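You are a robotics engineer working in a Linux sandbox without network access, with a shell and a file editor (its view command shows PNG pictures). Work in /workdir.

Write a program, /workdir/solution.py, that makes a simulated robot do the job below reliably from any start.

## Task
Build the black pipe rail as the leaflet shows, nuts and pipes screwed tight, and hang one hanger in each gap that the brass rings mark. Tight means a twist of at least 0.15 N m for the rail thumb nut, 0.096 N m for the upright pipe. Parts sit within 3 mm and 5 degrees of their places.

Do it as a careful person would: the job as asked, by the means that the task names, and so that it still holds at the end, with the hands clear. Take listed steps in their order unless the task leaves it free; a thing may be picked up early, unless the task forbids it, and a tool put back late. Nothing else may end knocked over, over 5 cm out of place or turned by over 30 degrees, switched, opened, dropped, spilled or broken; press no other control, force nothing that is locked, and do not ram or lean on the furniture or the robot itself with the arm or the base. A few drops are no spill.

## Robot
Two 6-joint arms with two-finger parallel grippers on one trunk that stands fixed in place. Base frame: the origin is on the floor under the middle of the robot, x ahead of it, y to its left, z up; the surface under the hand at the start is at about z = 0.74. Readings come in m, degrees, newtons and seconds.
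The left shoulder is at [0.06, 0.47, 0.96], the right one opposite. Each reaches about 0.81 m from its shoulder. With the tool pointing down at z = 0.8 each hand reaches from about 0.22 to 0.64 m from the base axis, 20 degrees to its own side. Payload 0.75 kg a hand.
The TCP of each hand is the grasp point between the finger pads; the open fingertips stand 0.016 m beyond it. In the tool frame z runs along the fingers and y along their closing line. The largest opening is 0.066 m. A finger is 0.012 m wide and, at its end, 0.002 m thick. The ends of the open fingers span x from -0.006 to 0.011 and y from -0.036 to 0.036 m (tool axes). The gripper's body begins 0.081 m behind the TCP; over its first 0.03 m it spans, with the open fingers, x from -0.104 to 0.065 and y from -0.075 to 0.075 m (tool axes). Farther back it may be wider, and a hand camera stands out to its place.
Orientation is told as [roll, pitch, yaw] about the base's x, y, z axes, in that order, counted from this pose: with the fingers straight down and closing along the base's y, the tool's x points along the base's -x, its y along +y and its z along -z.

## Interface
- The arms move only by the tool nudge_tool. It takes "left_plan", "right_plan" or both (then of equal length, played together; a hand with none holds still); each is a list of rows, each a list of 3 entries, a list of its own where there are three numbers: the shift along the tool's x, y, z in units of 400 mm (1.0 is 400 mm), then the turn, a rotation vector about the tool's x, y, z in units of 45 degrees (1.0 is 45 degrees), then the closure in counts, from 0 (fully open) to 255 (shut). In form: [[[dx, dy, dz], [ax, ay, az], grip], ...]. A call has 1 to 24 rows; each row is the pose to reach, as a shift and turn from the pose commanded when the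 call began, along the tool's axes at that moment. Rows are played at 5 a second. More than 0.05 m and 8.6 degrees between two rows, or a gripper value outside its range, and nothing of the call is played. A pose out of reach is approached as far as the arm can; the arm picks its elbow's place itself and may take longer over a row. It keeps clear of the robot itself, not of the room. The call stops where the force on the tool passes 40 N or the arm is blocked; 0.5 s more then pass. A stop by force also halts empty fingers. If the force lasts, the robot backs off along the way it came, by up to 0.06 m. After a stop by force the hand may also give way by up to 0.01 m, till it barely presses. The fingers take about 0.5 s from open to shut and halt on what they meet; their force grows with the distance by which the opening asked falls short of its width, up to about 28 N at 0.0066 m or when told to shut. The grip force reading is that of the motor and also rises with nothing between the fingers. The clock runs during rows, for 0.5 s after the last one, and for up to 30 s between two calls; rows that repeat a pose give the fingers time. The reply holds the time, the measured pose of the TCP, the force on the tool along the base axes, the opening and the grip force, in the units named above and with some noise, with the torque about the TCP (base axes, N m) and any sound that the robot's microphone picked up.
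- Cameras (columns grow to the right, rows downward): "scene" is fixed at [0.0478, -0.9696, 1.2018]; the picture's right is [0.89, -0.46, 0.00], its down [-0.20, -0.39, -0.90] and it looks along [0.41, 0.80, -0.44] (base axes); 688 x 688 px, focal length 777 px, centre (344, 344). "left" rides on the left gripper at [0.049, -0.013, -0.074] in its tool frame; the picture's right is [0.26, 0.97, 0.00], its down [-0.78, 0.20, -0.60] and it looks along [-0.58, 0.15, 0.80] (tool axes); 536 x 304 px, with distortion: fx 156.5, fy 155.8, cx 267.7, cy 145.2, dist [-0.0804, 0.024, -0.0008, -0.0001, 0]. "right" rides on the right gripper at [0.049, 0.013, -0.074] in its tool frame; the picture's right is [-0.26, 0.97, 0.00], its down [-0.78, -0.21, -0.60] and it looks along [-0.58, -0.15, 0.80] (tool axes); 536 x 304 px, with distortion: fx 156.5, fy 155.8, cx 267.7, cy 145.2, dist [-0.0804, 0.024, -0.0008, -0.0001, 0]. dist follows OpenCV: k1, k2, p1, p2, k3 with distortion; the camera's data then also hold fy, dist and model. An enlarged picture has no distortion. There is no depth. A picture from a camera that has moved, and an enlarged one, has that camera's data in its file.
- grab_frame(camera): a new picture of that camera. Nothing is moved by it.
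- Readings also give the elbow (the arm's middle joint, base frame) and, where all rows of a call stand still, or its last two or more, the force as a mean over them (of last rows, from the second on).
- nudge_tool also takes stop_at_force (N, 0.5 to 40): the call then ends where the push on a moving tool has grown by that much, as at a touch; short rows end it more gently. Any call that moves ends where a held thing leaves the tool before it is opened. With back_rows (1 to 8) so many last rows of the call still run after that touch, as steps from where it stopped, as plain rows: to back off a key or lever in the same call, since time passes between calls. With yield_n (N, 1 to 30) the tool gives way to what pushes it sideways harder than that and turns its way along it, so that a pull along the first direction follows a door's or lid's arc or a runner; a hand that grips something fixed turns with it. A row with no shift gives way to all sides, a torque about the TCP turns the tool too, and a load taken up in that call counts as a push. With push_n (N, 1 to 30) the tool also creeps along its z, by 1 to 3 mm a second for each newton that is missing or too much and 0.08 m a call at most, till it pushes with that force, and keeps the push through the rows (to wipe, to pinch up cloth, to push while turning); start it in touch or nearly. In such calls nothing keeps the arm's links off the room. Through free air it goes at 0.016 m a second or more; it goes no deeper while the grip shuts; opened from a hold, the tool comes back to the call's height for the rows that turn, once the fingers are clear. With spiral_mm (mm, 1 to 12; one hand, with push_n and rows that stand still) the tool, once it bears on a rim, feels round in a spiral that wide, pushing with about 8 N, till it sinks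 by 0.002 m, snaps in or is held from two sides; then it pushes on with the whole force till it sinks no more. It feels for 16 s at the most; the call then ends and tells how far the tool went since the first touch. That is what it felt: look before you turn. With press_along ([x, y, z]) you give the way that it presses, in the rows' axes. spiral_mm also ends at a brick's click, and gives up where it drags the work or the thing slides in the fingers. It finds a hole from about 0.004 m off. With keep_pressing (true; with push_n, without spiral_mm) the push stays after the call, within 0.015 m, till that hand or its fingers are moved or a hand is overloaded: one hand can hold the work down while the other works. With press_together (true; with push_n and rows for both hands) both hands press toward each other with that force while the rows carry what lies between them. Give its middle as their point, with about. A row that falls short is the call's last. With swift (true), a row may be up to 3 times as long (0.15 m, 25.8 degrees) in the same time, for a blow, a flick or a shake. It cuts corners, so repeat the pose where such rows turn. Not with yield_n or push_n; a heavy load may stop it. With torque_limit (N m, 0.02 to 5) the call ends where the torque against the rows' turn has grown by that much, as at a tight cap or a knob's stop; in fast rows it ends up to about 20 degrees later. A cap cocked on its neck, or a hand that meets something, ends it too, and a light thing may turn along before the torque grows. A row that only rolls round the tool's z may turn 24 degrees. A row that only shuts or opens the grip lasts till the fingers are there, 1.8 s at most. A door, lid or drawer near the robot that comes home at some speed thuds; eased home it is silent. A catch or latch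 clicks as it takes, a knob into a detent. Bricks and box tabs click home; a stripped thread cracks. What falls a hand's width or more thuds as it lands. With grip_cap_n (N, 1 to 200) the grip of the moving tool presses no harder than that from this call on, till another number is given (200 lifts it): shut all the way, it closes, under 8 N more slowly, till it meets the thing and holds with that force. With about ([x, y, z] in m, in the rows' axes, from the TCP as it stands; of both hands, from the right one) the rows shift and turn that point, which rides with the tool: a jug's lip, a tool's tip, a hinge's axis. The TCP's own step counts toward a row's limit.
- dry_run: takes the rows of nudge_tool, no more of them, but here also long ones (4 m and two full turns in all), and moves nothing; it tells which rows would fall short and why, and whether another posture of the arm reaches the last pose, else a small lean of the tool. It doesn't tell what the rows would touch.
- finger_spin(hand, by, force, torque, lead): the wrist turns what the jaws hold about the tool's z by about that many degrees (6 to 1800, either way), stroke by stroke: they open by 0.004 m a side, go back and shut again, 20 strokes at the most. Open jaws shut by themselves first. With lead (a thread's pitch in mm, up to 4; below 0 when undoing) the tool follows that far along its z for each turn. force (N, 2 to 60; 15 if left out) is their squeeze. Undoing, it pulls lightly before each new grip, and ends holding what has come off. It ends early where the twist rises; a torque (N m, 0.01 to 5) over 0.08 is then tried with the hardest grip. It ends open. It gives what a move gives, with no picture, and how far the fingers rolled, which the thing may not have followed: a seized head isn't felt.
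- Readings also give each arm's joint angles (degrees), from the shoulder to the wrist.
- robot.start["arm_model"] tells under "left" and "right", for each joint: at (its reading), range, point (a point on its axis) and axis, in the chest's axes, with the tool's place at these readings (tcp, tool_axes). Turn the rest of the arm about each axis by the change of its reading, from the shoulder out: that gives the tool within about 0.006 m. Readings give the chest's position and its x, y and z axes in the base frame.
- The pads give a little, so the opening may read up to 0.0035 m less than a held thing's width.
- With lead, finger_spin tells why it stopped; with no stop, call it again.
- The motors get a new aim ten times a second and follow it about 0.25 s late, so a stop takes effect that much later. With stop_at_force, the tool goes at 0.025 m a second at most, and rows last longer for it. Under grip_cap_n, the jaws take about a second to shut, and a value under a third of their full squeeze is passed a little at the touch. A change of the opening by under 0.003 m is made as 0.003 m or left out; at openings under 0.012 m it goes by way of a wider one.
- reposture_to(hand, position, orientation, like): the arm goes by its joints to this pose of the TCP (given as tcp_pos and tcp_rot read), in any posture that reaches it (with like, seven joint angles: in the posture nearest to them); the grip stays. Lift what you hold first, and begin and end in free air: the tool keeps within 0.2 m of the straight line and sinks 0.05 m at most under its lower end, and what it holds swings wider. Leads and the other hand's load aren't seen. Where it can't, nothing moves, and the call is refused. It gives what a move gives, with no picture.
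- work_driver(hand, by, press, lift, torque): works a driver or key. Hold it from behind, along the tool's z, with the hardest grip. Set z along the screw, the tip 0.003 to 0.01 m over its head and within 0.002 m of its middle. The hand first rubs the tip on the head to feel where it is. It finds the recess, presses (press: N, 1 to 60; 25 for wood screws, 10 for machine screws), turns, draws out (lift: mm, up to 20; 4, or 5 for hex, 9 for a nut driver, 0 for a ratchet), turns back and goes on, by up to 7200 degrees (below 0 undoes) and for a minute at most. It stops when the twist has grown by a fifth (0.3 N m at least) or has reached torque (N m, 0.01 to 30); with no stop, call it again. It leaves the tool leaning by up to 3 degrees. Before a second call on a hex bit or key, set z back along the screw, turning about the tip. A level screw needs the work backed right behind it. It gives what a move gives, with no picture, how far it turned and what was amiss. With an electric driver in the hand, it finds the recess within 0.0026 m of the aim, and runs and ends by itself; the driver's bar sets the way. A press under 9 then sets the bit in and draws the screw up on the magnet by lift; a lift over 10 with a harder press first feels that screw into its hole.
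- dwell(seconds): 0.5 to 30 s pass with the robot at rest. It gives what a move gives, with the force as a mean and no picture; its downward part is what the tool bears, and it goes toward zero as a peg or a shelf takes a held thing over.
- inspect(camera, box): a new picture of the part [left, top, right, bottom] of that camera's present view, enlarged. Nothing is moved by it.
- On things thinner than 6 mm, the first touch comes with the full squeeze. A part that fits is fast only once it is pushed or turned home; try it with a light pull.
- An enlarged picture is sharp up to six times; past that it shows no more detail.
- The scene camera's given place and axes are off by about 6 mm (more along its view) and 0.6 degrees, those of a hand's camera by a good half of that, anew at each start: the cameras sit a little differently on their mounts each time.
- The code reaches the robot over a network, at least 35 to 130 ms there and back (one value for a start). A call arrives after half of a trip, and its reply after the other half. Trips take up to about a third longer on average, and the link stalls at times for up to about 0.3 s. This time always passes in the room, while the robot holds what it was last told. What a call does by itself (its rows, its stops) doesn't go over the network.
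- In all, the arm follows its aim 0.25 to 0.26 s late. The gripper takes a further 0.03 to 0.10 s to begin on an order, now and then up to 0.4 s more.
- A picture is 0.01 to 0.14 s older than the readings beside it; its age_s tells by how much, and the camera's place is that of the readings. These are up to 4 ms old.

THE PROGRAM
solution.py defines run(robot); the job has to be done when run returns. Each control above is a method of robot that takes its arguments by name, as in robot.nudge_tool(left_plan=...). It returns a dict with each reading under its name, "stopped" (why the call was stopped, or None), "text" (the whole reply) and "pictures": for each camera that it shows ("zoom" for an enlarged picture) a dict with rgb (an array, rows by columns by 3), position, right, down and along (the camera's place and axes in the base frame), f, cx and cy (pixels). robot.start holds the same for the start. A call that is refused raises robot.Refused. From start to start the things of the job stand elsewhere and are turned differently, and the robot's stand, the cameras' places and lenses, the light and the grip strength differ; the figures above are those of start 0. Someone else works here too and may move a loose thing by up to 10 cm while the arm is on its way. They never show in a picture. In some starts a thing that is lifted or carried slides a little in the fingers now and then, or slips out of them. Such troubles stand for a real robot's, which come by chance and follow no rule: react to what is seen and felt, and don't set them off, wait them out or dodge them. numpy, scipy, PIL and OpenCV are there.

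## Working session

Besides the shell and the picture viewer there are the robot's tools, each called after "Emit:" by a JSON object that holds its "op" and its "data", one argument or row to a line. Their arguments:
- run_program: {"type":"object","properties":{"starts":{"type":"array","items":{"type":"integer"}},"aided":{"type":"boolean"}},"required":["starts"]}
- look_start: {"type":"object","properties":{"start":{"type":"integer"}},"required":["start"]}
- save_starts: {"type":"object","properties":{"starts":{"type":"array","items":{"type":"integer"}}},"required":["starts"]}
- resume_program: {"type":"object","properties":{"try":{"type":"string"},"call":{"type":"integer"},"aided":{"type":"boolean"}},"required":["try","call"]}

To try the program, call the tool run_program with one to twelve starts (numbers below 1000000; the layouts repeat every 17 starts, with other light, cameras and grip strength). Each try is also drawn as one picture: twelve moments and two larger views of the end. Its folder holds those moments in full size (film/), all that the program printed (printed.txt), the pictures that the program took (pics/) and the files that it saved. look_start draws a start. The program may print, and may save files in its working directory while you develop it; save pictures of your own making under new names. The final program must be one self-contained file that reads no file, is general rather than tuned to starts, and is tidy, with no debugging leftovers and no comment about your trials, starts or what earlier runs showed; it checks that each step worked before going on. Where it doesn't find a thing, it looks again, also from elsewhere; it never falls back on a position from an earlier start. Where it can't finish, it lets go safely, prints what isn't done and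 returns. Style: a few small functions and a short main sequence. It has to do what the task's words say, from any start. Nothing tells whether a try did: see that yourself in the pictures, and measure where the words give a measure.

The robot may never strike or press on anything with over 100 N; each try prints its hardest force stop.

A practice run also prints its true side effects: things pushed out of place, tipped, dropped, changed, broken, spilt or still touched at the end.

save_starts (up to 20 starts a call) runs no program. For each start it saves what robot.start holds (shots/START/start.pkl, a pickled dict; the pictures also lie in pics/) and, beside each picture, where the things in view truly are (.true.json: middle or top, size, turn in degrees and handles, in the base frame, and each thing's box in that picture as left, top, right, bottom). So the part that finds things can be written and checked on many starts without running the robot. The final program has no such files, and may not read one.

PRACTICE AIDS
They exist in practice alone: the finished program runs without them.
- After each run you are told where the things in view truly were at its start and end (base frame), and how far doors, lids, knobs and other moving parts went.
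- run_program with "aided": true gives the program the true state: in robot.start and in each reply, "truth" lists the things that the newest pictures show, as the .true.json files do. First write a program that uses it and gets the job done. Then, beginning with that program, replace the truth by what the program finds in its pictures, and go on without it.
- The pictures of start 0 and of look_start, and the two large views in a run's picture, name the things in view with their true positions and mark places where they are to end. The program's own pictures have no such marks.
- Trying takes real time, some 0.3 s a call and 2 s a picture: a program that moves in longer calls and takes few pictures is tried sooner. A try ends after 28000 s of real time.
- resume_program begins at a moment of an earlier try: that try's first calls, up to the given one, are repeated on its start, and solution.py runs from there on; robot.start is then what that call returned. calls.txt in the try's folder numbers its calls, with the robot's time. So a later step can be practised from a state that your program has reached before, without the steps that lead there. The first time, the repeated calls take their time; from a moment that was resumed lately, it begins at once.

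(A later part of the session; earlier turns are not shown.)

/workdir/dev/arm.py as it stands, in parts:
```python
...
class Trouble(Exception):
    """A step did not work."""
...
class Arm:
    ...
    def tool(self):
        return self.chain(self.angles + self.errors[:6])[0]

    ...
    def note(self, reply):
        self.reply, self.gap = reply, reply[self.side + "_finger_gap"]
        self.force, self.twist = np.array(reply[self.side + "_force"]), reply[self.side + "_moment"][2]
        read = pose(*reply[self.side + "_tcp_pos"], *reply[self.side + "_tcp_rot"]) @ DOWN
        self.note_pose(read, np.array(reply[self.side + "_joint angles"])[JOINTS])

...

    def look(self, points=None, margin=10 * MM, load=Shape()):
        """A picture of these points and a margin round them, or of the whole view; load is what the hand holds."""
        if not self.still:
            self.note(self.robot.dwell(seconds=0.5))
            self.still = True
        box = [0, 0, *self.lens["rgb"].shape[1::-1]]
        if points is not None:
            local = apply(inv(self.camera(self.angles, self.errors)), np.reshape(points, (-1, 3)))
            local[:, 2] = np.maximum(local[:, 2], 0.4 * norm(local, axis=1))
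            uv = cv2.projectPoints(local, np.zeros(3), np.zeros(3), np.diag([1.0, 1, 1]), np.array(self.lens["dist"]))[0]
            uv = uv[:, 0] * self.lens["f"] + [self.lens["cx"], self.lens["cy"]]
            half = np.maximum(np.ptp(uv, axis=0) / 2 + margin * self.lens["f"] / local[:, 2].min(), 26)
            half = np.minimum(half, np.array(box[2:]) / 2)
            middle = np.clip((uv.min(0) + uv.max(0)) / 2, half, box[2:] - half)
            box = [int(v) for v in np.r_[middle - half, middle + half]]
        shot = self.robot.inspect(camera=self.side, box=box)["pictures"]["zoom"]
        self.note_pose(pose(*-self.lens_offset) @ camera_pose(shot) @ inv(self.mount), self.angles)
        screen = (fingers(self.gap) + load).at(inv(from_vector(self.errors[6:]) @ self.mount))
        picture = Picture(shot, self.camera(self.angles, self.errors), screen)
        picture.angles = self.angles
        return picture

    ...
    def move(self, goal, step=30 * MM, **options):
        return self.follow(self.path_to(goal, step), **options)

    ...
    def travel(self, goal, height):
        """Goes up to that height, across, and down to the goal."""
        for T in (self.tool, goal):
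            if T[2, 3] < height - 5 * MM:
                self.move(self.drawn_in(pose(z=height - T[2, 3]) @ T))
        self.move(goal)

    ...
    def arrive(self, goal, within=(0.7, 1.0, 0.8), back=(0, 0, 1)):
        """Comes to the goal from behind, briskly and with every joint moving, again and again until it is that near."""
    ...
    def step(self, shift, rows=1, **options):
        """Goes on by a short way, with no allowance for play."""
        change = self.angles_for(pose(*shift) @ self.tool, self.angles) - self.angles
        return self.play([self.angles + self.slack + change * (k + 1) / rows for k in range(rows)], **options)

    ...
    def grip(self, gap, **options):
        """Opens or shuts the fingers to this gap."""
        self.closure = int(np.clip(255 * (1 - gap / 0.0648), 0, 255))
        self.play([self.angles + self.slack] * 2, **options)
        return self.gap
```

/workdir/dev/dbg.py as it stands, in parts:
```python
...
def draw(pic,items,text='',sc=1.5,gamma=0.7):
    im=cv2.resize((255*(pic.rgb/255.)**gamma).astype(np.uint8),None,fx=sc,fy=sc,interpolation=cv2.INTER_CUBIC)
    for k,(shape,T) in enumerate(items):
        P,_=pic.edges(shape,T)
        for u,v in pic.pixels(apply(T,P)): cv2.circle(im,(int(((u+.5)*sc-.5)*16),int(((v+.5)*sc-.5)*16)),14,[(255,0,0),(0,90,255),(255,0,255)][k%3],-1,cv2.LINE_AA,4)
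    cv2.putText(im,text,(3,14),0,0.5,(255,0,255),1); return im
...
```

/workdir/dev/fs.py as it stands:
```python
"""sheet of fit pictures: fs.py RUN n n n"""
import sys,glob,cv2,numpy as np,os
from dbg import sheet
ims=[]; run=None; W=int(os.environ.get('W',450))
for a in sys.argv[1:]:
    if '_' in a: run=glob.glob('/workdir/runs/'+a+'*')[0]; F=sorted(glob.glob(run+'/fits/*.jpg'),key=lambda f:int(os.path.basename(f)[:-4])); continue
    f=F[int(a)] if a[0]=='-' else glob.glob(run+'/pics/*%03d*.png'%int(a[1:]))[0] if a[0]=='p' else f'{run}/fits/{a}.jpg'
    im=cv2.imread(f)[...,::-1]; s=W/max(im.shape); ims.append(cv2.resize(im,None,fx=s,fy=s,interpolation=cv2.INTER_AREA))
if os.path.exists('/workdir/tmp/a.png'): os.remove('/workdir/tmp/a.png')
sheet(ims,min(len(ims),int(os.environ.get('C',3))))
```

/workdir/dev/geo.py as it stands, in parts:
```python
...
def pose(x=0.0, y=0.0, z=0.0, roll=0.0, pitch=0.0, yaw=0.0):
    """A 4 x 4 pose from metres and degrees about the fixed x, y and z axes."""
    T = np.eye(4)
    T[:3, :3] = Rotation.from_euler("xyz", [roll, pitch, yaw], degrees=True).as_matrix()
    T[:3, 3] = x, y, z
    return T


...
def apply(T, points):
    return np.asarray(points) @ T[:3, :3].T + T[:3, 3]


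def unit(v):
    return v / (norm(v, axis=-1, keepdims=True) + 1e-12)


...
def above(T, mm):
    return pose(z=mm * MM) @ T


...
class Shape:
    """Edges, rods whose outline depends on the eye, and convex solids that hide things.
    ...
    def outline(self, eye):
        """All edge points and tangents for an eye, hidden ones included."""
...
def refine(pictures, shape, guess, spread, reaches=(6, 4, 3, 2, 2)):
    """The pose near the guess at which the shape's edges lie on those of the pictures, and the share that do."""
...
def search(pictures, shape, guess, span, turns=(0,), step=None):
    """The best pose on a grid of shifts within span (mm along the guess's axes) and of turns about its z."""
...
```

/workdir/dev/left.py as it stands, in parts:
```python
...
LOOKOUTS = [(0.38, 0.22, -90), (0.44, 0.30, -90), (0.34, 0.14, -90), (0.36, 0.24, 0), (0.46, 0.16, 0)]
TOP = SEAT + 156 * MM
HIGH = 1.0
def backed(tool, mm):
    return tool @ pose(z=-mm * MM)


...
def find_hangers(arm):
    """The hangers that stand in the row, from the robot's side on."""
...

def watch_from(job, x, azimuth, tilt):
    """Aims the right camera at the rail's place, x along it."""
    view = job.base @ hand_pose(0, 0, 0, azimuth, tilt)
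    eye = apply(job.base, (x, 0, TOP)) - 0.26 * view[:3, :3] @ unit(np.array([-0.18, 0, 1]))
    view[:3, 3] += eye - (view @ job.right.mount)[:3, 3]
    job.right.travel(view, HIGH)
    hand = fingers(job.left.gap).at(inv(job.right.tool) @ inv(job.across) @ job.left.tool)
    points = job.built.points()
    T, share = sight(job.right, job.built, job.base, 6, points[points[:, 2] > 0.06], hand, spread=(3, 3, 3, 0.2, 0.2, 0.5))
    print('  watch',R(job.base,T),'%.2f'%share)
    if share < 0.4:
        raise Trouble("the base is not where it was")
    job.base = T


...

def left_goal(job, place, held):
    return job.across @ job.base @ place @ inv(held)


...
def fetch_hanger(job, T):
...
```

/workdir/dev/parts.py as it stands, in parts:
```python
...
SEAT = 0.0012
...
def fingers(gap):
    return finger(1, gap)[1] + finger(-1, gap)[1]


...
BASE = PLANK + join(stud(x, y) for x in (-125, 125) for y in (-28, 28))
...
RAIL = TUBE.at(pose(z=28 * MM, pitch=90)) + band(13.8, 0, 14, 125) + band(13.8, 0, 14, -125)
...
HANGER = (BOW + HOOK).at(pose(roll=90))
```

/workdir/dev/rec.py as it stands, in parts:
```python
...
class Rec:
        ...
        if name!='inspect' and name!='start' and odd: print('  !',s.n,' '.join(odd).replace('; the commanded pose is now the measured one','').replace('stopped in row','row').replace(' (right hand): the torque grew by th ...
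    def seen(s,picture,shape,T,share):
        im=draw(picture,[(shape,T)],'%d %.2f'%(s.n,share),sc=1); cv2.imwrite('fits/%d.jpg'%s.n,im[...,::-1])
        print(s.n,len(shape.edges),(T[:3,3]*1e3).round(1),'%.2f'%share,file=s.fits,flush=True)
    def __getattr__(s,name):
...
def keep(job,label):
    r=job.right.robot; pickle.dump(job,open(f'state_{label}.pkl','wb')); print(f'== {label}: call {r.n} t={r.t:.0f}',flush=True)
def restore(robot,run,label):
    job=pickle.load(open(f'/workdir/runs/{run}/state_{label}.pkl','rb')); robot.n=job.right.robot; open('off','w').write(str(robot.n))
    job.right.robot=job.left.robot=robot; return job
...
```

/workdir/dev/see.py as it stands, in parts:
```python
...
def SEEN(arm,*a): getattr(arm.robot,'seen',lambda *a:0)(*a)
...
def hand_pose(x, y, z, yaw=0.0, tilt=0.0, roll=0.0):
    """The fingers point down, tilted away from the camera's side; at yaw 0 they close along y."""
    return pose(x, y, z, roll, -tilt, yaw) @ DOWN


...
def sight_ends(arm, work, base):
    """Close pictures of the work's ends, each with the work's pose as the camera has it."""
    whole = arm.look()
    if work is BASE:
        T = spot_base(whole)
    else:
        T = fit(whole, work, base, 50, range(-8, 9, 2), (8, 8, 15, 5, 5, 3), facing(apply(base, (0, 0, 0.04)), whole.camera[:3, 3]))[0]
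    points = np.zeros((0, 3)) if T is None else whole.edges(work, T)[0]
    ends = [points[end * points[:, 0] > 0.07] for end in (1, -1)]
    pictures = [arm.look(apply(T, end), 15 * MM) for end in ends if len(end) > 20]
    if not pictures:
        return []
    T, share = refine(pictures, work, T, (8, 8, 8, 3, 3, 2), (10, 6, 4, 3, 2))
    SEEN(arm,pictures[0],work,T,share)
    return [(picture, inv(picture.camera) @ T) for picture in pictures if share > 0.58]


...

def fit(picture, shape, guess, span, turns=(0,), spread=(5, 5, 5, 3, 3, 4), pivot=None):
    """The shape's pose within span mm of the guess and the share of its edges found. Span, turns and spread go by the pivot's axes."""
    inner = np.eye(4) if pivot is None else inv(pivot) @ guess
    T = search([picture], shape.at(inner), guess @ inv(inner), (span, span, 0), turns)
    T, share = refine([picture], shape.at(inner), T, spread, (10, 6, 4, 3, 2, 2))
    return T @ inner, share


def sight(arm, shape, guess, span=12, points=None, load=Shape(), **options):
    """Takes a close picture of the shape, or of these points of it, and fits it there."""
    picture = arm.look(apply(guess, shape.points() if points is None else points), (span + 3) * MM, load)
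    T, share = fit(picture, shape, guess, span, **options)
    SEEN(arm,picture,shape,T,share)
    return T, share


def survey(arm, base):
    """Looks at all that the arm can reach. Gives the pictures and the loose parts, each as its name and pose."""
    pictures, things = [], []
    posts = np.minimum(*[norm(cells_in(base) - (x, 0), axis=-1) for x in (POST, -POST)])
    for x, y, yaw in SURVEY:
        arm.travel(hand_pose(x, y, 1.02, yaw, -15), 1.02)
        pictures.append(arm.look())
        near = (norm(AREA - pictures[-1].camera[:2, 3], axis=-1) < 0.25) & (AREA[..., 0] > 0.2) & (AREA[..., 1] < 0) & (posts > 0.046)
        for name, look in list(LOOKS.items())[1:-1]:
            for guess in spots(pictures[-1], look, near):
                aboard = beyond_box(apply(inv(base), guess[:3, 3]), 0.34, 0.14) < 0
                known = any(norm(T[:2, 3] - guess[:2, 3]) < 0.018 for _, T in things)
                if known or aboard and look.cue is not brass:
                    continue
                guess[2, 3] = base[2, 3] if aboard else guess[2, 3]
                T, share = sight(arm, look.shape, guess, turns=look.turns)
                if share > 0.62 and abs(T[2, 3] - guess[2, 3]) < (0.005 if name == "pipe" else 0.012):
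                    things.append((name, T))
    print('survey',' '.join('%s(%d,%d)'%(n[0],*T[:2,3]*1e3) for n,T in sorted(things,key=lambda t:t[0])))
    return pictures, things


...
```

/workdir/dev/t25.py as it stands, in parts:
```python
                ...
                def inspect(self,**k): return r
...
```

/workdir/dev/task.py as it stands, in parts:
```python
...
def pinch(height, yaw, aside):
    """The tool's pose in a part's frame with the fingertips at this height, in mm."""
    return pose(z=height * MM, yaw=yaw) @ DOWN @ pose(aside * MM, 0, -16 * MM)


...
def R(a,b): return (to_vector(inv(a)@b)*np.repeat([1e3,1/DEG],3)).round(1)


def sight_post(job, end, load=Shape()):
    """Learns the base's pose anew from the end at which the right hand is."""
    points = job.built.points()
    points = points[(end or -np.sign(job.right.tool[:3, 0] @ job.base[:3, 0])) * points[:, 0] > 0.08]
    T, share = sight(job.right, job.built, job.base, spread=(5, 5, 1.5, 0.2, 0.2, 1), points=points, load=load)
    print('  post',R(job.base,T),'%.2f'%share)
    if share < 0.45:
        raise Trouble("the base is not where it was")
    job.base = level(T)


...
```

Emit:
{"op": "resume_program", "data": {
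  "try": "031_start119",
  "call": 1621,
  "aided": true
}}

```text
start 119: the program ran to its end; ended at 2334 s after 68 calls; force stops 0; side effects: rail top is still touched; rail pipe0 does not stay where it was left; rail pipe1 does not stay where it was left; picture: runs/032_start119/film.png
truly, at the start (base frame, m): oak base middle [0.408, -0.157, 0.761], turned -91.0 degrees; pipe flange middle [0.372, -0.4, 0.752], turned -90.0 degrees; brass collar middle [0.436, -0.395, 0.754], turned 93.0 degrees; pipe flange middle [0.372, -0.492, 0.752], turned -90.0 degrees; brass collar middle [0.47, -0.459, 0.754], turned -47.0 degrees; oak brace middle [0.42, -0.564, 0.763], turned 0.0 degrees; top rail middle [0.38, 0.282, 0.763], turned 164.0 degrees; small hanger middle [0.298, 0.15, 0.796], turned -4.0 degrees; small hanger middle [0.332, 0.148, 0.796], turned -4.0 degrees; small hanger middle [0.366, 0.146, 0.796], turned -4.0 degrees; small hanger middle [0.4, 0.143, 0.796], turned -4.0 degrees; small hanger middle [0.434, 0.141, 0.796], turned -4.0 degrees; small hanger middle [0.468, 0.138, 0.796], turned -4.0 degrees; rail thumb nut middle [0.295, -0.381, 0.754], turned -90.0 degrees; rail thumb nut middle [0.275, -0.273, 0.75], turned 144.0 degrees; upright pipe middle [0.535, -0.4, 0.819], turned -90.0 degrees
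truly, at the end (base frame, m): oak base middle [0.373, -0.206, 0.762], turned -153.0 degrees; pipe flange middle [0.484, -0.149, 0.771], turned 27.0 degrees; brass collar middle [0.484, -0.149, 0.79], turned 120.0 degrees; pipe flange middle [0.261, -0.263, 0.771], turned 27.0 degrees; brass collar middle [0.261, -0.263, 0.79], turned -5.0 degrees; oak brace middle [0.372, -0.207, 0.805], turned 27.0 degrees; top rail middle [0.372, -0.203, 0.924], turned -153.0 degrees; small hanger middle [0.298, 0.15, 0.796], turned -4.0 degrees; small hanger middle [0.332, 0.148, 0.796], turned -4.0 degrees; small hanger middle [0.366, 0.146, 0.796], turned -4.0 degrees; small hanger middle [0.4, 0.143, 0.796], turned -4.0 degrees; small hanger middle [0.434, 0.141, 0.796], turned -4.0 degrees; small hanger middle [0.468, 0.138, 0.796], turned -4.0 degrees; rail thumb nut middle [0.249, -0.238, 0.778], turned 165.0 degrees; rail thumb nut middle [0.471, -0.124, 0.778], turned -53.0 degrees; upright pipe middle [0.484, -0.148, 0.843], turned -62.0 degrees
[-7.  13.6 -5.6] [-0.16, -0.12, -0.01] [  0.5   2.4 142.7   1.    0.5  -0. ] [([0.373, -0.206, 0.762], 1), ([0.372, -0.203, 0.924], 1)]
```

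```bash
cd /workdir; cat runs/032_start119/out.txt
```

```text
  watch [-0.4  0.2 -0.8  0.1  0.  -0.2] 0.75
  watched [-1.9  1.  -0.7 -0.5 -0.   0. ] 0.71 at [ -1.9  -0.8 178.1  -0.8  -0.1   0.1]
  watched [ 1.4  0.4 -0.6  0.2 -0.1  0.2] 0.71 at [  1.6   1.1 156.5   0.4  -0.1   0.2]
  lower 16.0 left 0.2 [  3.8 -10.2   2.9]
  watched [-1.4 -0.6  2.   0.1  0.  -0.4] 0.73 at [  1.    0.1 142.7  -0.1   0.1   0.1]
[([0.373, -0.207, 0.761], 0), ([0.374, -0.206, 0.924], 0)]
== down: call 1647 t=2316
[ 2.8 -6.4  2.5] [0.23, 0.17, -0.09] [  0.9  -0.3 142.8  -0.3   0.2   0. ] [([0.373, -0.207, 0.761], 0), ([0.374, -0.206, 0.924], 0)]
[ 2.4 -4.   5.4] [0.29, 0.18, -0.07] [  1.   -1.1 142.8  -0.6   0.1   0. ] [([0.373, -0.207, 0.761], 0), ([0.374, -0.207, 0.924], 0)]
[-0.6 -1.1  4.7] [0.33, 0.14, -0.12] [  1.   -1.6 142.6  -0.8  -0.    0. ] [([0.373, -0.207, 0.761], 0), ([0.374, -0.207, 0.924], 0)]
[-1.4  2.8  7.5] [0.25, 0.14, -0.11] [  1.   -2.2 142.6  -1.   -0.    0. ] [([0.373, -0.207, 0.762], 0), ([0.374, -0.207, 0.924], 0)]
[-0.5 -1.5  7.4] [0.23, 0.12, -0.15] [  0.9  -3.  142.8  -1.4  -0.    0.1] [([0.373, -0.207, 0.762], 0), ([0.374, -0.208, 0.924], 0)]
[ 2.5 -6.4  8.2] [0.15, 0.1, -0.1] [  0.7  -4.4 142.7  -2.1  -0.    0.1] [([0.373, -0.207, 0.761], 0), ([0.374, -0.208, 0.924], 4)]
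[ 1.7 -3.8  8.2] [0.15, 0.05, -0.09] [  0.6  -4.9 142.7  -2.3  -0.    0.1] [([0.373, -0.207, 0.761], 0), ([0.374, -0.208, 0.924], 5)]
[ 0.4 -0.1  9.6] [0.15, 0.06, -0.11] [  0.6  -4.9 142.6  -2.5  -0.    0.1] [([0.373, -0.207, 0.761], 0), ([0.374, -0.208, 0.924], 5)]
  watched [-0.1  0.6  0.7  0.1  0.3 -0.1] 0.66 at [  0.6  -4.2 143.3  -2.4   0.3  -0. ]
[-1.  -0.5  7.4] [-0.06, -0.08, -0.1] [  0.5  -4.5 143.3  -2.5   0.3  -0. ] [([0.373, -0.207, 0.761], 0), ([0.374, -0.208, 0.924], 6)]
[-1.9  2.9  5.8] [-0.18, -0.16, -0.03] [  0.5  -4.3 143.3  -2.4   0.3  -0. ] [([0.373, -0.207, 0.761], 0), ([0.374, -0.208, 0.924], 6)]
[-2.   3.2  4.2] [-0.28, -0.18, -0.01] [  0.5  -4.  143.4  -2.3   0.2  -0. ] [([0.373, -0.207, 0.761], 0), ([0.374, -0.208, 0.924], 6)]
[-6.5 12.7  2.5] [-0.19, -0.17, 0.05] [  0.7  -3.2 143.4  -1.6   0.3   0.1] [([0.373, -0.207, 0.761], 0), ([0.374, -0.207, 0.924], 6)]
[-5.3 10.1  2.2] [-0.21, -0.13, 0.01] [  0.6  -2.4 143.2  -1.3   0.4   0.1] [([0.373, -0.207, 0.761], 0), ([0.373, -0.206, 0.924], 5)]
[-3.6  7.6  2. ] [-0.14, -0.08, -0.02] [  0.4  -1.6 142.4  -0.9   0.4   0.1] [([0.373, -0.207, 0.761], 0), ([0.373, -0.206, 0.924], 0)]
[-5.4  8.3  1.1] [-0.15, -0.05, 0.01] [  0.4  -1.  142.3  -0.6   0.4   0.1] [([0.373, -0.207, 0.761], 0), ([0.373, -0.205, 0.924], 0)]
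[-6.3 11.5 -1.9] [-0.19, -0.16, 0.08] [  0.5   0.1 142.2  -0.3   0.4   0. ] [([0.373, -0.207, 0.762], 0), ([0.373, -0.205, 0.924], 0)]
[-4.1  7.5 -3.1] [-0.17, -0.11, 0.1] [  0.5   0.7 142.2  -0.    0.4   0. ] [([0.373, -0.207, 0.762], 0), ([0.372, -0.205, 0.924], 0)]
[-5.   9.7 -3.9] [-0.19, -0.14, 0.12] [  0.4   1.  142.5   0.3   0.4   0. ] [([0.373, -0.206, 0.762], 0), ([0.372, -0.204, 0.924], 0)]
[-4.6  8.  -3.7] [-0.17, -0.14, 0.09] [  0.4   1.3 142.5   0.5   0.4  -0.1] [([0.373, -0.206, 0.762], 0), ([0.372, -0.204, 0.924], 1)]
[-7.  13.6 -5.6] [-0.16, -0.12, -0.01] [  0.5   2.4 142.7   1.    0.5  -0. ] [([0.373, -0.206, 0.762], 1), ([0.372, -0.203, 0.924], 1)]
```

```bash
cd /workdir; cat > solution.py <<'E'
import sys; sys.path.insert(0,'/workdir/dev')
from exp import wrap, say
from rec import keep, restore, rebuilt
from left import *
@wrap
def run(robot):
    job=restore(robot,'032_start119','down'); job.right.note(robot.start); job.left.note(robot.start)
    a=job.left
    def tr():
        r=robot.inspect(camera='scene',box=[0,0,688,688]); return [(t['centre'],t['tilt']) for t in r.get('truth',[]) if t['name'] in('top rail','oak base')]
    print(tr()); p=a.tool; a.grip(.05); print(tr(),R(p,a.tool)); a.move(backed(a.tool,60),10*MM); print(tr()); robot.dwell(seconds=5); print(tr())
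    T,s=sight(job.right,RAIL,job.base@pose(z=.143),4,spread=(3,3,3,8,1,1)); print(R(job.base,T),s)
    a.move(hand_pose(.35,.1,1.0,-90,50)); keep(job,'free')
    a=job.right; a.grip(.006)
    for end in(1,-1):
        G=job.base@pose(end*.119,0,.143)@pinch(40,90,-3)
        a.travel(above(G,10),1.0); a.arrive(above(G,3)); print(a.force,tr())
        for k in range(10):
            a.step((0,0,-.002)); print(a.force,R(G,a.tool)[:3],tr())
            if a.force[2]>30: break
        a.move(above(a.tool,40)); print(tr())
    keep(job,'pressed')
    G=job.base@pose(.016,0,.143)@pinch(20,0,-3); a.grip(.04); a.travel(above(G,20),1.0); a.arrive(G); a.grip(0); print(tr())
    for d in(1,1,1,-1,-1,-1,-1,-1,-1):
        a.step(job.base[:3,1]*.0015*d); print(a.force,R(G,a.tool)[:3],tr())
    a.grip(.04); print(tr()); robot.dwell(seconds=5); print(tr())
E
```

```text
(no output)
```

Emit:
{"op": "resume_program", "data": {
  "try": "032_start119",
  "call": 1647,
  "aided": true
}}

```text
start 119: the program ran to its end; ended at 2401 s after 104 calls; force stops 0; side effects: none; picture: runs/033_start119/film.png
truly, at the start (base frame, m): oak base middle [0.408, -0.157, 0.761], turned -91.0 degrees; pipe flange middle [0.372, -0.4, 0.752], turned -90.0 degrees; brass collar middle [0.436, -0.395, 0.754], turned 93.0 degrees; pipe flange middle [0.372, -0.492, 0.752], turned -90.0 degrees; brass collar middle [0.47, -0.459, 0.754], turned -47.0 degrees; oak brace middle [0.42, -0.564, 0.763], turned 0.0 degrees; top rail middle [0.38, 0.282, 0.763], turned 164.0 degrees; small hanger middle [0.298, 0.15, 0.796], turned -4.0 degrees; small hanger middle [0.332, 0.148, 0.796], turned -4.0 degrees; small hanger middle [0.366, 0.146, 0.796], turned -4.0 degrees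; small hanger middle [0.4, 0.143, 0.796], turned -4.0 degrees; small hanger middle [0.434, 0.141, 0.796], turned -4.0 degrees; small hanger middle [0.468, 0.138, 0.796], turned -4.0 degrees; rail thumb nut middle [0.295, -0.381, 0.754], turned -90.0 degrees; rail thumb nut middle [0.275, -0.273, 0.75], turned 144.0 degrees; upright pipe middle [0.535, -0.4, 0.819], turned -90.0 degrees
truly, at the end (base frame, m): oak base middle [0.373, -0.207, 0.761], turned -153.0 degrees; pipe flange middle [0.484, -0.149, 0.77], turned 27.0 degrees; brass collar middle [0.485, -0.149, 0.789], turned 119.0 degrees; pipe flange middle [0.261, -0.263, 0.77], turned 27.0 degrees; brass collar middle [0.261, -0.264, 0.789], turned -5.0 degrees; oak brace middle [0.373, -0.208, 0.804], turned 27.0 degrees; top rail middle [0.372, -0.207, 0.924], turned -153.0 degrees; small hanger middle [0.298, 0.15, 0.796], turned -4.0 degrees; small hanger middle [0.332, 0.148, 0.796], turned -4.0 degrees; small hanger middle [0.366, 0.146, 0.796], turned -4.0 degrees; small hanger middle [0.4, 0.143, 0.796], turned -4.0 degrees; small hanger middle [0.434, 0.141, 0.796], turned -4.0 degrees; small hanger middle [0.468, 0.138, 0.796], turned -4.0 degrees; rail thumb nut middle [0.249, -0.239, 0.777], turned 165.0 degrees; rail thumb nut middle [0.471, -0.124, 0.777], turned -53.0 degrees; upright pipe middle [0.484, -0.149, 0.842], turned -62.0 degrees
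[([0.373, -0.207, 0.761], 0), ([0.372, -0.207, 0.924], 0)]
```

```bash
cd /workdir; cat runs/033_start119/out.txt
```

```text
[([0.373, -0.207, 0.761], 0), ([0.374, -0.206, 0.924], 0)]
[([0.373, -0.207, 0.761], 0), ([0.373, -0.206, 0.924], 0)] [ 0.6  1.9  0.1 -0.6  0.3  0.1]
[([0.373, -0.207, 0.761], 0), ([0.373, -0.206, 0.924], 0)]
[([0.373, -0.207, 0.761], 0), ([0.373, -0.206, 0.924], 0)]
[  1.1   0.4 142.7   0.3   0.1   0.1] 0.7259287679742014
== free: call 1656 t=2330
[12.9 10.3  2.2] [([0.373, -0.207, 0.761], 0), ([0.373, -0.206, 0.924], 0)]
[13.1  9.3  2.4] [ 0.2  0.2 -1.3] [([0.373, -0.207, 0.761], 0), ([0.373, -0.206, 0.924], 0)]
[12.   9.4  1.7] [ 0.4 -0.   0.5] [([0.373, -0.207, 0.761], 0), ([0.373, -0.206, 0.924], 0)]
[12.9 11.2  2.6] [0.6 0.1 2.1] [([0.373, -0.207, 0.761], 0), ([0.373, -0.206, 0.924], 0)]
[12.8  9.6  3.6] [ 0.5 -0.5  2.6] [([0.373, -0.207, 0.761], 0), ([0.373, -0.206, 0.924], 0)]
[12.9 11.   4.4] [ 0.5 -0.3  2.7] [([0.373, -0.207, 0.761], 0), ([0.373, -0.206, 0.924], 0)]
[10.7  8.5  3.7] [ 0.5 -0.7  3. ] [([0.373, -0.207, 0.761], 0), ([0.373, -0.206, 0.924], 0)]
[12.1  9.2  5. ] [ 0.6 -1.3  4. ] [([0.373, -0.207, 0.761], 0), ([0.373, -0.206, 0.924], 0)]
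[11.7  8.2  6. ] [ 0.7 -1.5  4.1] [([0.373, -0.207, 0.761], 0), ([0.373, -0.206, 0.924], 0)]
[10.8  8.   6.5] [ 0.7 -1.4  4.1] [([0.373, -0.207, 0.761], 0), ([0.373, -0.206, 0.924], 0)]
[9.3 6.9 7.7] [ 0.8 -1.5  4.1] [([0.373, -0.207, 0.761], 0), ([0.373, -0.206, 0.924], 0)]
[([0.373, -0.207, 0.761], 0), ([0.372, -0.207, 0.924], 0)]
[-0.4  2.5  3.2] [([0.373, -0.207, 0.761], 0), ([0.372, -0.207, 0.924], 0)]
[0.8 1.2 3.5] [ 0.3 -0.9 -1.3] [([0.373, -0.207, 0.761], 0), ([0.372, -0.207, 0.924], 0)]
[0.2 2.1 3.5] [ 0.5 -0.1  1. ] [([0.373, -0.207, 0.761], 0), ([0.372, -0.207, 0.924], 0)]
[-0.5  0.3  4.2] [ 0.5 -0.5  2.6] [([0.373, -0.207, 0.761], 0), ([0.372, -0.207, 0.924], 0)]
[-0.1  1.7  8.6] [0.4 0.3 3.9] [([0.373, -0.207, 0.761], 0), ([0.372, -0.207, 0.924], 0)]
[-0.7  0.6 12.9] [ 0.3 -0.1  4. ] [([0.373, -0.207, 0.761], 0), ([0.372, -0.207, 0.924], 0)]
[-1.8  0.1 16.5] [ 0.3 -0.2  4. ] [([0.373, -0.207, 0.761], 0), ([0.372, -0.207, 0.924], 0)]
[-2.5 -1.7 19.9] [ 0.3 -0.4  4. ] [([0.373, -0.207, 0.761], 0), ([0.372, -0.207, 0.924], 0)]
[-3.1 -3.1 25.5] [ 0.3 -0.8  4.1] [([0.373, -0.207, 0.761], 0), ([0.372, -0.206, 0.924], 0)]
[-4.3 -2.7 29.1] [-0.  -1.3  4. ] [([0.373, -0.207, 0.761], 0), ([0.373, -0.206, 0.924], 0)]
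[-5.3 -3.8 33.2] [-0.1 -1.6  4. ] [([0.373, -0.207, 0.761], 0), ([0.373, -0.206, 0.924], 0)]
[([0.373, -0.206, 0.761], 0), ([0.373, -0.206, 0.924], 0)]
== pressed: call 1720 t=2375
[([0.373, -0.206, 0.761], 0), ([0.373, -0.207, 0.924], 0)]
[-2.1 -2.   2.8] [0.5 0.  1.3] [([0.373, -0.206, 0.761], 0), ([0.373, -0.207, 0.924], 0)]
[-3.7 -3.2  0.3] [0.6 0.  1.3] [([0.373, -0.206, 0.761], 0), ([0.373, -0.207, 0.924], 0)]
[-3.8 -3.1  0.4] [0.6 0.  1.3] [([0.373, -0.206, 0.761], 0), ([0.373, -0.207, 0.924], 0)]
[-5.  -5.6  0.9] [0.6 0.1 1.3] [([0.373, -0.207, 0.761], 0), ([0.373, -0.207, 0.924], 0)]
[-4.9 -3.6  0.8] [0.6 0.1 1.3] [([0.373, -0.207, 0.761], 0), ([0.373, -0.207, 0.924], 0)]
[0.2 2.  5. ] [0.6 0.  1.3] [([0.373, -0.207, 0.761], 0), ([0.373, -0.207, 0.924], 0)]
[0.5 1.3 3.7] [ 0.6 -0.   1.3] [([0.373, -0.207, 0.761], 0), ([0.373, -0.207, 0.924], 0)]
[0.8 4.  4.4] [ 0.5 -0.2  1.3] [([0.373, -0.207, 0.761], 0), ([0.373, -0.207, 0.924], 0)]
[2.3 4.3 4.9] [ 0.6 -0.3  1.3] [([0.373, -0.207, 0.761], 0), ([0.373, -0.207, 0.924], 0)]
[([0.373, -0.207, 0.761], 0), ([0.372, -0.207, 0.924], 0)]
[([0.373, -0.207, 0.761], 0), ([0.372, -0.207, 0.924], 0)]
```

```bash
cd /workdir/dev
python - <<'E'
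def sub(f,a,b,n=1):
    s=open(f).read(); assert a in s,(f,a); open(f,'w').write(s.replace(a,b,n))
s=open('see.py').read(); a=s.index('def fit(picture'); b=s.index('def survey')
s=s[:a]+'''def fit(pictures, shape, guess, span, turns=(0,), spread=(5, 5, 5, 3, 3, 4), pivot=None):
    """The shape's pose within span mm of the guess and the share of its edges found. Span, turns and spread go by the pivot's axes."""
    inner = np.eye(4) if pivot is None else inv(pivot) @ guess
    T = search(pictures, shape.at(inner), guess @ inv(inner), (span, span, 0), turns)
    T, share = refine(pictures, shape.at(inner), T, spread, (10, 6, 4, 3, 2, 2))
    return T @ inner, share


def sight(arm, shape, guess, span=12, details=None, load=Shape(), **options):
    """Takes a close picture of the shape, or one of each set of points in details, and fits it there."""
    pictures = [arm.look(apply(guess, points), (span + 3) * MM, load) for points in details or [shape.points()]]
    T, share = fit(pictures, shape, guess, span, **options)
    for k,p in enumerate(pictures): SEEN(arm,p,shape,T,share,k+1-len(pictures))
    return T, share


'''+s[b:]
s=s.replace('T = fit(whole, work','T = fit([whole], work')
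open('see.py','w').write(s)
sub('rec.py',"def seen(s,picture,shape,T,share):\n        im=draw(picture,[(shape,T)],'%d %.2f'%(s.n,share),sc=1); cv2.imwrite('fits/%d.jpg'%s.n,im[...,::-1])\n        print(s.n,","def seen(s,picture,shape,T,share,k=0):\n        im=draw(picture,[(shape,T)],'%d %.2f'%(s.n+k,share),sc=1); cv2.imwrite('fits/%d.jpg'%(s.n+k),im[...,::-1])\n        print(s.n+k,")
sub('task.py','points=points, load=load','details=[points], load=load')
s=open('left.py').read()
s=s.replace('fit(picture,','fit([picture],')
a=s.index('def watch_from'); b=s.index('def left_goal')
s=s[:a]+'''def ends_of(shape, lowest):
    points = shape.points()
    return [points[(end * points[:, 0] > 0.06) & (points[:, 2] > lowest)] for end in (1, -1)]


def watch_from(job, x, azimuth, tilt):
    """Aims the right camera at the rail's place, x along it, and learns the base's pose from there."""
    view = job.base @ hand_pose(0, 0, 0, azimuth, tilt)
    eye = apply(job.base, (x, 0, TOP)) - 0.26 * view[:3, :3] @ unit(np.array([-0.18, 0, 1]))
    view[:3, 3] += eye - (view @ job.right.mount)[:3, 3]
    job.right.travel(view, HIGH)
    hand = fingers(job.left.gap).at(inv(job.right.tool) @ inv(job.across) @ job.left.tool)
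    T, share = sight(job.right, job.built, job.base, 6, ends_of(job.built, 0.05), hand, spread=(3, 3, 3, 0.2, 0.2, 0.5))
    print('  watch',R(job.base,T),'%.2f'%share)
    if share < 0.4:
        raise Trouble("the base is not where it was")
    job.base = T


def watched(job, shape, held, spread, details=None):
    """Where the part truly sits in the left hand."""
    job.left.settle()
    hand = inv(job.across) @ job.left.tool
    screen = (fingers(job.left.gap).at(hand) + job.built.at(job.base)).at(inv(job.right.tool))
    T, share = sight(job.right, shape, hand @ held, 8, details, screen, turns=np.arange(-8, 9), spread=spread,
                     pivot=hand @ pose(z=10 * MM, roll=90))
    print('  watched',R(hand@held,T),'%.2f'%share,'at',R(job.base,T))
    if share < 0.4:
        raise Trouble("the part is not in the left hand")
    return inv(hand) @ T


'''+s[b:]+'''

def hooked(x, *rail):
    """A hanger's place at x along the rail, with the rail's middle at these mm of its outline."""
    return pose(x, 0, TOP + 14 * MM, yaw=90) @ pose(-rail[0] * MM, 0, -rail[1] * MM)


def hang(job, x, held):
    arm, spread = job.left, (4, 4, 1, 1, 1, 4)
    watch_from(job, x, 40, 50)
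    arm.travel(left_goal(job, hooked(x, -50, 66), held), 0.96)
    held = watched(job, HANGER, held, spread)
    arm.move(left_goal(job, hooked(x, -28, 68), held), 8 * MM)
    held = watched(job, HANGER, held, spread)
    for rail in (-16, 69), (-4, 79.5), (0, 88):
        arm.move(left_goal(job, hooked(x, *rail), held), 6 * MM); print('  thread',R(left_goal(job, hooked(x, *rail), held)@held,arm.tool@held),arm.force)
    held = watched(job, HANGER, held, spread)
    arm.grip(0.018)
    arm.move(backed(arm.tool, 50), 10 * MM)
    place = hooked(x, 0, 91.1)
    job.right.settle(2)
    T, share = sight(job.right, HANGER, job.base @ place, 5, load=job.built.at(inv(job.right.tool) @ job.base))
    print('hung',R(job.base@place,T),'%.2f'%share)
    job.built += HANGER.at(place)
'''
s=s.replace('TOP = SEAT + 156 * MM','TOP = 0.157')
open('left.py','w').write(s)
sub('arm.py','''        if not self.still:
            self.note(self.robot.dwell(seconds=0.5))
            self.still = True
        box''','''        self.settle()
        box''')
sub('arm.py','''    def look(self''','''    def settle(self):
        if not self.still:
            self.note(self.robot.dwell(seconds=0.5))
            self.still = True

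    def look(self''')
sub('left.py','job.right.settle(2)','arm.robot.dwell(seconds=2)')
E
cat > ../solution.py <<'E'
import sys; sys.path.insert(0,'/workdir/dev')
from exp import wrap, say
from rec import keep, restore, rebuilt
from left import *
@wrap
def run(robot):
    job=restore(robot,'033_start119','free'); job.right.note(robot.start); job.left.note(robot.start)
    job.built+=RAIL.at(pose(z=.143))
    H=find_hangers(job.left); print(len(H))
    for x,T in zip((.081,.048,.016,-.016,-.048,-.081),H):
        hang(job,x,fetch_hanger(job,T)); keep(job,'h%d'%(x*1e3))
E
```

```text
(no output)
```

Emit:
{"op": "resume_program", "data": {
  "try": "033_start119",
  "call": 1656
}}

```text
start 119: the program ran to its end; ended at 2576 s after 207 calls; force stops 0; side effects: none; picture: runs/034_start119/film.png
truly, at the start (base frame, m): oak base middle [0.408, -0.157, 0.761], turned -91.0 degrees; pipe flange middle [0.372, -0.4, 0.752], turned -90.0 degrees; brass collar middle [0.436, -0.395, 0.754], turned 93.0 degrees; pipe flange middle [0.372, -0.492, 0.752], turned -90.0 degrees; brass collar middle [0.47, -0.459, 0.754], turned -47.0 degrees; oak brace middle [0.42, -0.564, 0.763], turned 0.0 degrees; top rail middle [0.38, 0.282, 0.763], turned 164.0 degrees; small hanger middle [0.298, 0.15, 0.796], turned -4.0 degrees; small hanger middle [0.332, 0.148, 0.796], turned -4.0 degrees; small hanger middle [0.366, 0.146, 0.796], turned -4.0 degrees; small hanger middle [0.4, 0.143, 0.796], turned -4.0 degrees; small hanger middle [0.434, 0.141, 0.796], turned -4.0 degrees; small hanger middle [0.468, 0.138, 0.796], turned -4.0 degrees; rail thumb nut middle [0.295, -0.381, 0.754], turned -90.0 degrees; rail thumb nut middle [0.275, -0.273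, 0.75], turned 144.0 degrees; upright pipe middle [0.535, -0.4, 0.819], turned -90.0 degrees
truly, at the end (base frame, m): oak base middle [0.376, -0.21, 0.761], turned -154.0 degrees; pipe flange middle [0.488, -0.154, 0.77], turned 26.0 degrees; brass collar middle [0.489, -0.155, 0.789], turned 118.0 degrees; pipe flange middle [0.263, -0.264, 0.77], turned 26.0 degrees; brass collar middle [0.263, -0.265, 0.789], turned -7.0 degrees; oak brace middle [0.375, -0.21, 0.804], turned 26.0 degrees; top rail middle [0.377, -0.213, 0.925], turned -154.0 degrees; small hanger middle [0.447, -0.181, 0.894], turned 26.0 degrees; small hanger middle [0.426, -0.191, 0.894], turned 24.0 degrees; small hanger middle [0.396, -0.206, 0.894], turned 26.0 degrees; small hanger middle [0.362, -0.222, 0.894], turned 26.0 degrees; small hanger middle [0.338, -0.234, 0.894], turned 23.0 degrees; small hanger middle [0.308, -0.25, 0.894], turned 26.0 degrees; rail thumb nut middle [0.251, -0.24, 0.777], turned 164.0 degrees; rail thumb nut middle [0.476, -0.13, 0.777], turned -54.0 degrees; upright pipe middle [0.488, -0.154, 0.842], turned -63.0 degrees
== h-81: call 1863 t=2576
```

```bash
cd /workdir; cat runs/034_start119/out.txt;  W=340 C=4 python dev/fs.py 034_start119 $(cut -d' ' -f1 runs/034_start119/fits.txt | head -12)
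```

```text
row [360.8 144.6 745.7] 0.91 [0.09 0.14 0.29 0.63 0.76 0.9  0.7  0.71 0.6  0.12 0.03]
6
  side [ 1.1 -0.7  0.1 -0.2  0.1  0.1] 0.64
  near [-1.4 -1.  -0.9 -0.  -0.   0.4] 0.64
  miss [2.2 0.7 0.4][1.7 0.9 0.5] [ 2.6  0.5 -6.3]
  lifted 0.0042 [ 0.1  0.3 -5.5]
  watch [ 0.8 -0.  -0.1 -0.1  0.1  0.1] 0.74
  watched [ 0.  -1.4 -0.5 -0.5 -0.5 -0.3] 0.79 at [ 83.1  46.5 111.7  -0.6   0.   89.8]
  watched [-0.  -0.1 -0.1 -0.  -0.  -0.1] 0.84 at [80.4 30.  99.2  0.3 -0.4 89.7]
  thread [ 0.2 -0.2 -0.2 -0.1 -0.3  0.3] [-9.6 17.8 -0.3]
  thread [-1.8  3.4  1.9  0.1 -0.1 -0.3] [-12.8  20.6  -0.6]
  thread [-5.3  4.5 10.   0.2  1.2 -0.3] [-11.5  17.8   6.1]
  watched [-0.1  0.   0.2  0.1  0.1 -0.2] 0.79 at [76.5 -5.8 93.4 -0.9  1.4 89.5]
hung [-2.4  2.8  1.1 -0.7  0.7  2.1] 0.85
== h81: call 1693 t=2381
  side [ 2.  -0.8 -0.  -0.2 -0.   0.1] 0.58
  near [ 0.  -0.7 -0.5 -0.1 -0.   0.1] 0.65
  miss [1.2 1.  0.7][4.  1.6 1. ] [ 4.9 -3.4 -4.6]
  lifted 0.0042 [-1.3  0.5 -4.6]
  watch [ 0.2  0.  -0.   0.2 -0.1 -0.1] 0.60
  watched [-1.4 -2.5 -1.  -1.2 -0.4 -0.1] 0.70 at [ 51.9  43.  108.   -1.2  -0.9  90.4]
  watched [ 0.  -0.2 -0.1  0.   0.1 -0.1] 0.79 at [48.2 31.6 91.   0.4 -0.5 90.2]
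  thread [ 0.2  0.5 -1.7  0.  -0.5 -0.1] [-8.8 17.  -0.9]
  thread [-0.7 -0.2 -0.4  0.1  0.1  0.2] [-12.6  23.5   2.3]
  thread [-3.1 -0.   9.4  0.2  0.9 -0.1] [-11.8  22.    4. ]
  watched [ 2.1 -0.5  0.1  0.  -1.8 -0.2] 0.75 at [48.5 -1.2 92.3  0.9 -0.5 89.7]
hung [ 1.6 -2.9  0.3 -1.8 -0.2  1.4] 0.47
== h48: call 1727 t=2422
  side [-1.1 -2.   0.2  0.1  0.1  0.4] 0.52
  near [ 0.  -0.8 -0.4 -0.3 -0.   0.1] 0.64
  miss [2.3 1.2 0.3][0.7 0.6 0.2] [-4.9  4.5  4.8]
  lifted 0.0042 [-0.5  1.7 -5.3]
  watch [ 3.9 -3.3 -2.3  0.1  0.1 -0.2] 0.46
  watched [-1.5 -0.6 -1.4 -0.2 -0.2  0.2] 0.75 at [ 12.3  45.2 107.   -0.1   0.6  89.9]
  watched [-0.2  0.1 -0.3  0.1  0.2 -0.1] 0.81 at [16.9 29.3 97.8 -0.3 -0.6 89.5]
  thread [-0.2 -0.3 -1.4 -0.  -0.1 -0. ] [-9.4 18.   0.1]
  thread [-1.   0.6  0.5  0.2 -0.3  0. ] [-9.7 21.  -1.5]
  thread [-0.8  0.4 -0.5  0.2 -0.2  0. ] [-8.5 20.5  2.9]
  watched [ 0.2  0.2  0.5 -0.1 -0.1  0.2] 0.86 at [15.4 -0.9 83.   0.2 -0.  90.2]
hung [-4.8  0.   3.1 -0.3  2.5 -0.6] 0.81
== h16: call 1761 t=2459
  side [-0.7 -2.2  0.  -0.2  0.   0.1] 0.56
  near [ 0.  -0.7 -0.7 -0.1 -0.   0.2] 0.66
  miss [0.9 0.4 0.1][1.2 0.3 0.1] [0.4 0.9 1.7]
  lifted 0.0042 [-0.1 -0.3 -4.9]
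  watch [-3.7  0.2  2.5  0.1 -0.1 -0.9] 0.47
  watched [ 0.7 -1.2 -0.9 -0.  -1.1  0.1] 0.67 at [-14.1  43.2 114.6  -0.2   0.5  90.5]
  watched [-0.6  0.  -0.2 -0.   0.2 -0.2] 0.83 at [-15.5  30.3  97.1   0.1   0.1  90.2]
  thread [-0.7  0.9  0.1 -0.2 -0.2 -0.3] [-7.1 19.6 -1.8]
  thread [-0.1  1.3 -2.3 -0.1 -0.5 -0.1] [-8.4 21.6 -1.1]
  thread [-2.9  0.9  5.3  0.   0.7 -0.1] [-9.3 23.   6. ]
  watched [ 0.1  0.1  0.3  0.  -0.   0. ] 0.81 at [-17.2  -3.1  88.7  -0.5   0.6  90. ]
hung [-0.2  0.7  0.8 -0.3 -0.4  0.1] 0.82
== h-16: call 1795 t=2500
  side [ 0.2 -2.3 -0.   0.1  0.1  0.1] 0.55
  near [ 1.4 -0.4 -0.   0.  -0.   0.2] 0.63
  miss [0.8 1.  0.3][2.  0.1 0.3] [-2.1  1.8 -5.7]
  lifted 0.0042 [-1.   0.4 -5.1]
  watch [ 0.7  0.9 -0.6  0.2 -0.  -0.1] 0.52
  watched [-1.7 -1.3 -0.5 -0.4 -1.5  0.8] 0.74 at [-46.4  41.5 113.2  -0.   -0.3  91.2]
  watched [-0.  -0.5 -0.4  0.   0.1  0. ] 0.88 at [-50.5  30.4  94.9   0.8  -0.1  90.2]
  thread [ 0.9 -0.6 -2.8 -0.2 -0.4 -0.4] [-6.5 19.1 -1.4]
  thread [ 0.3 -1.  -1.8 -0.2 -0.1 -0.1] [-7.5 20.8 -1. ]
  thread [-1.1 -0.1  0.2  0.   0.2  0.2] [-7.4 20.6  0.3]
  watched [ 0.5 -0.   0.2  0.1 -0.1  0. ] 0.87 at [-47.8  -0.8  83.4   0.    0.2  90.3]
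hung [-2.1 -0.8  1.8 -0.1  0.8  0.2] 0.83
== h-48: call 1829 t=2537
  side [ 0.3 -3.9 -0.2  0.1  0.1  0.3] 0.55
  near [ 0.  -1.  -0.4 -0.  -0.   0.1] 0.65
  miss [0.8 0.1 0.2][0.4 0.1 0.2] [-7.8  3.8  3.7]
  lifted 0.0042 [ 2.2 -0.6 -4.9]
  watch [-1.2 -1.4  0.5 -0.1  0.1  0.1] 0.41
  watched [ 2.  -0.5 -0.8 -0.5 -2.1  0.8] 0.74 at [-80.3  47.9 111.1   0.5  -1.5  90.9]
  watched [-0.4  0.   0.2  0.   0.  -0.1] 0.76 at [-82.9  29.1  95.9   0.5  -0.6  90. ]
  thread [ 0.8  0.3 -5.6 -0.  -0.7 -0.4] [-5.3 20.6 -0.2]
  thread [ 1.1 -1.  -3.5 -0.2 -0.6  0.1] [-7.6 26.1  1.3]
  thread [-3.2 -2.6 -1.  -0.   0.2  0.3] [-5.6 22.5  0.6]
  watched [-0.4  0.   0.1  0.1  0.3 -0.3] 0.84 at [-78.4  -3.5  82.   -0.4   0.5  89.9]
hung [-8.4 -2.8  1.9 -0.2  2.2 -0.2] 0.78
== h-81: call 1863 t=2576
```

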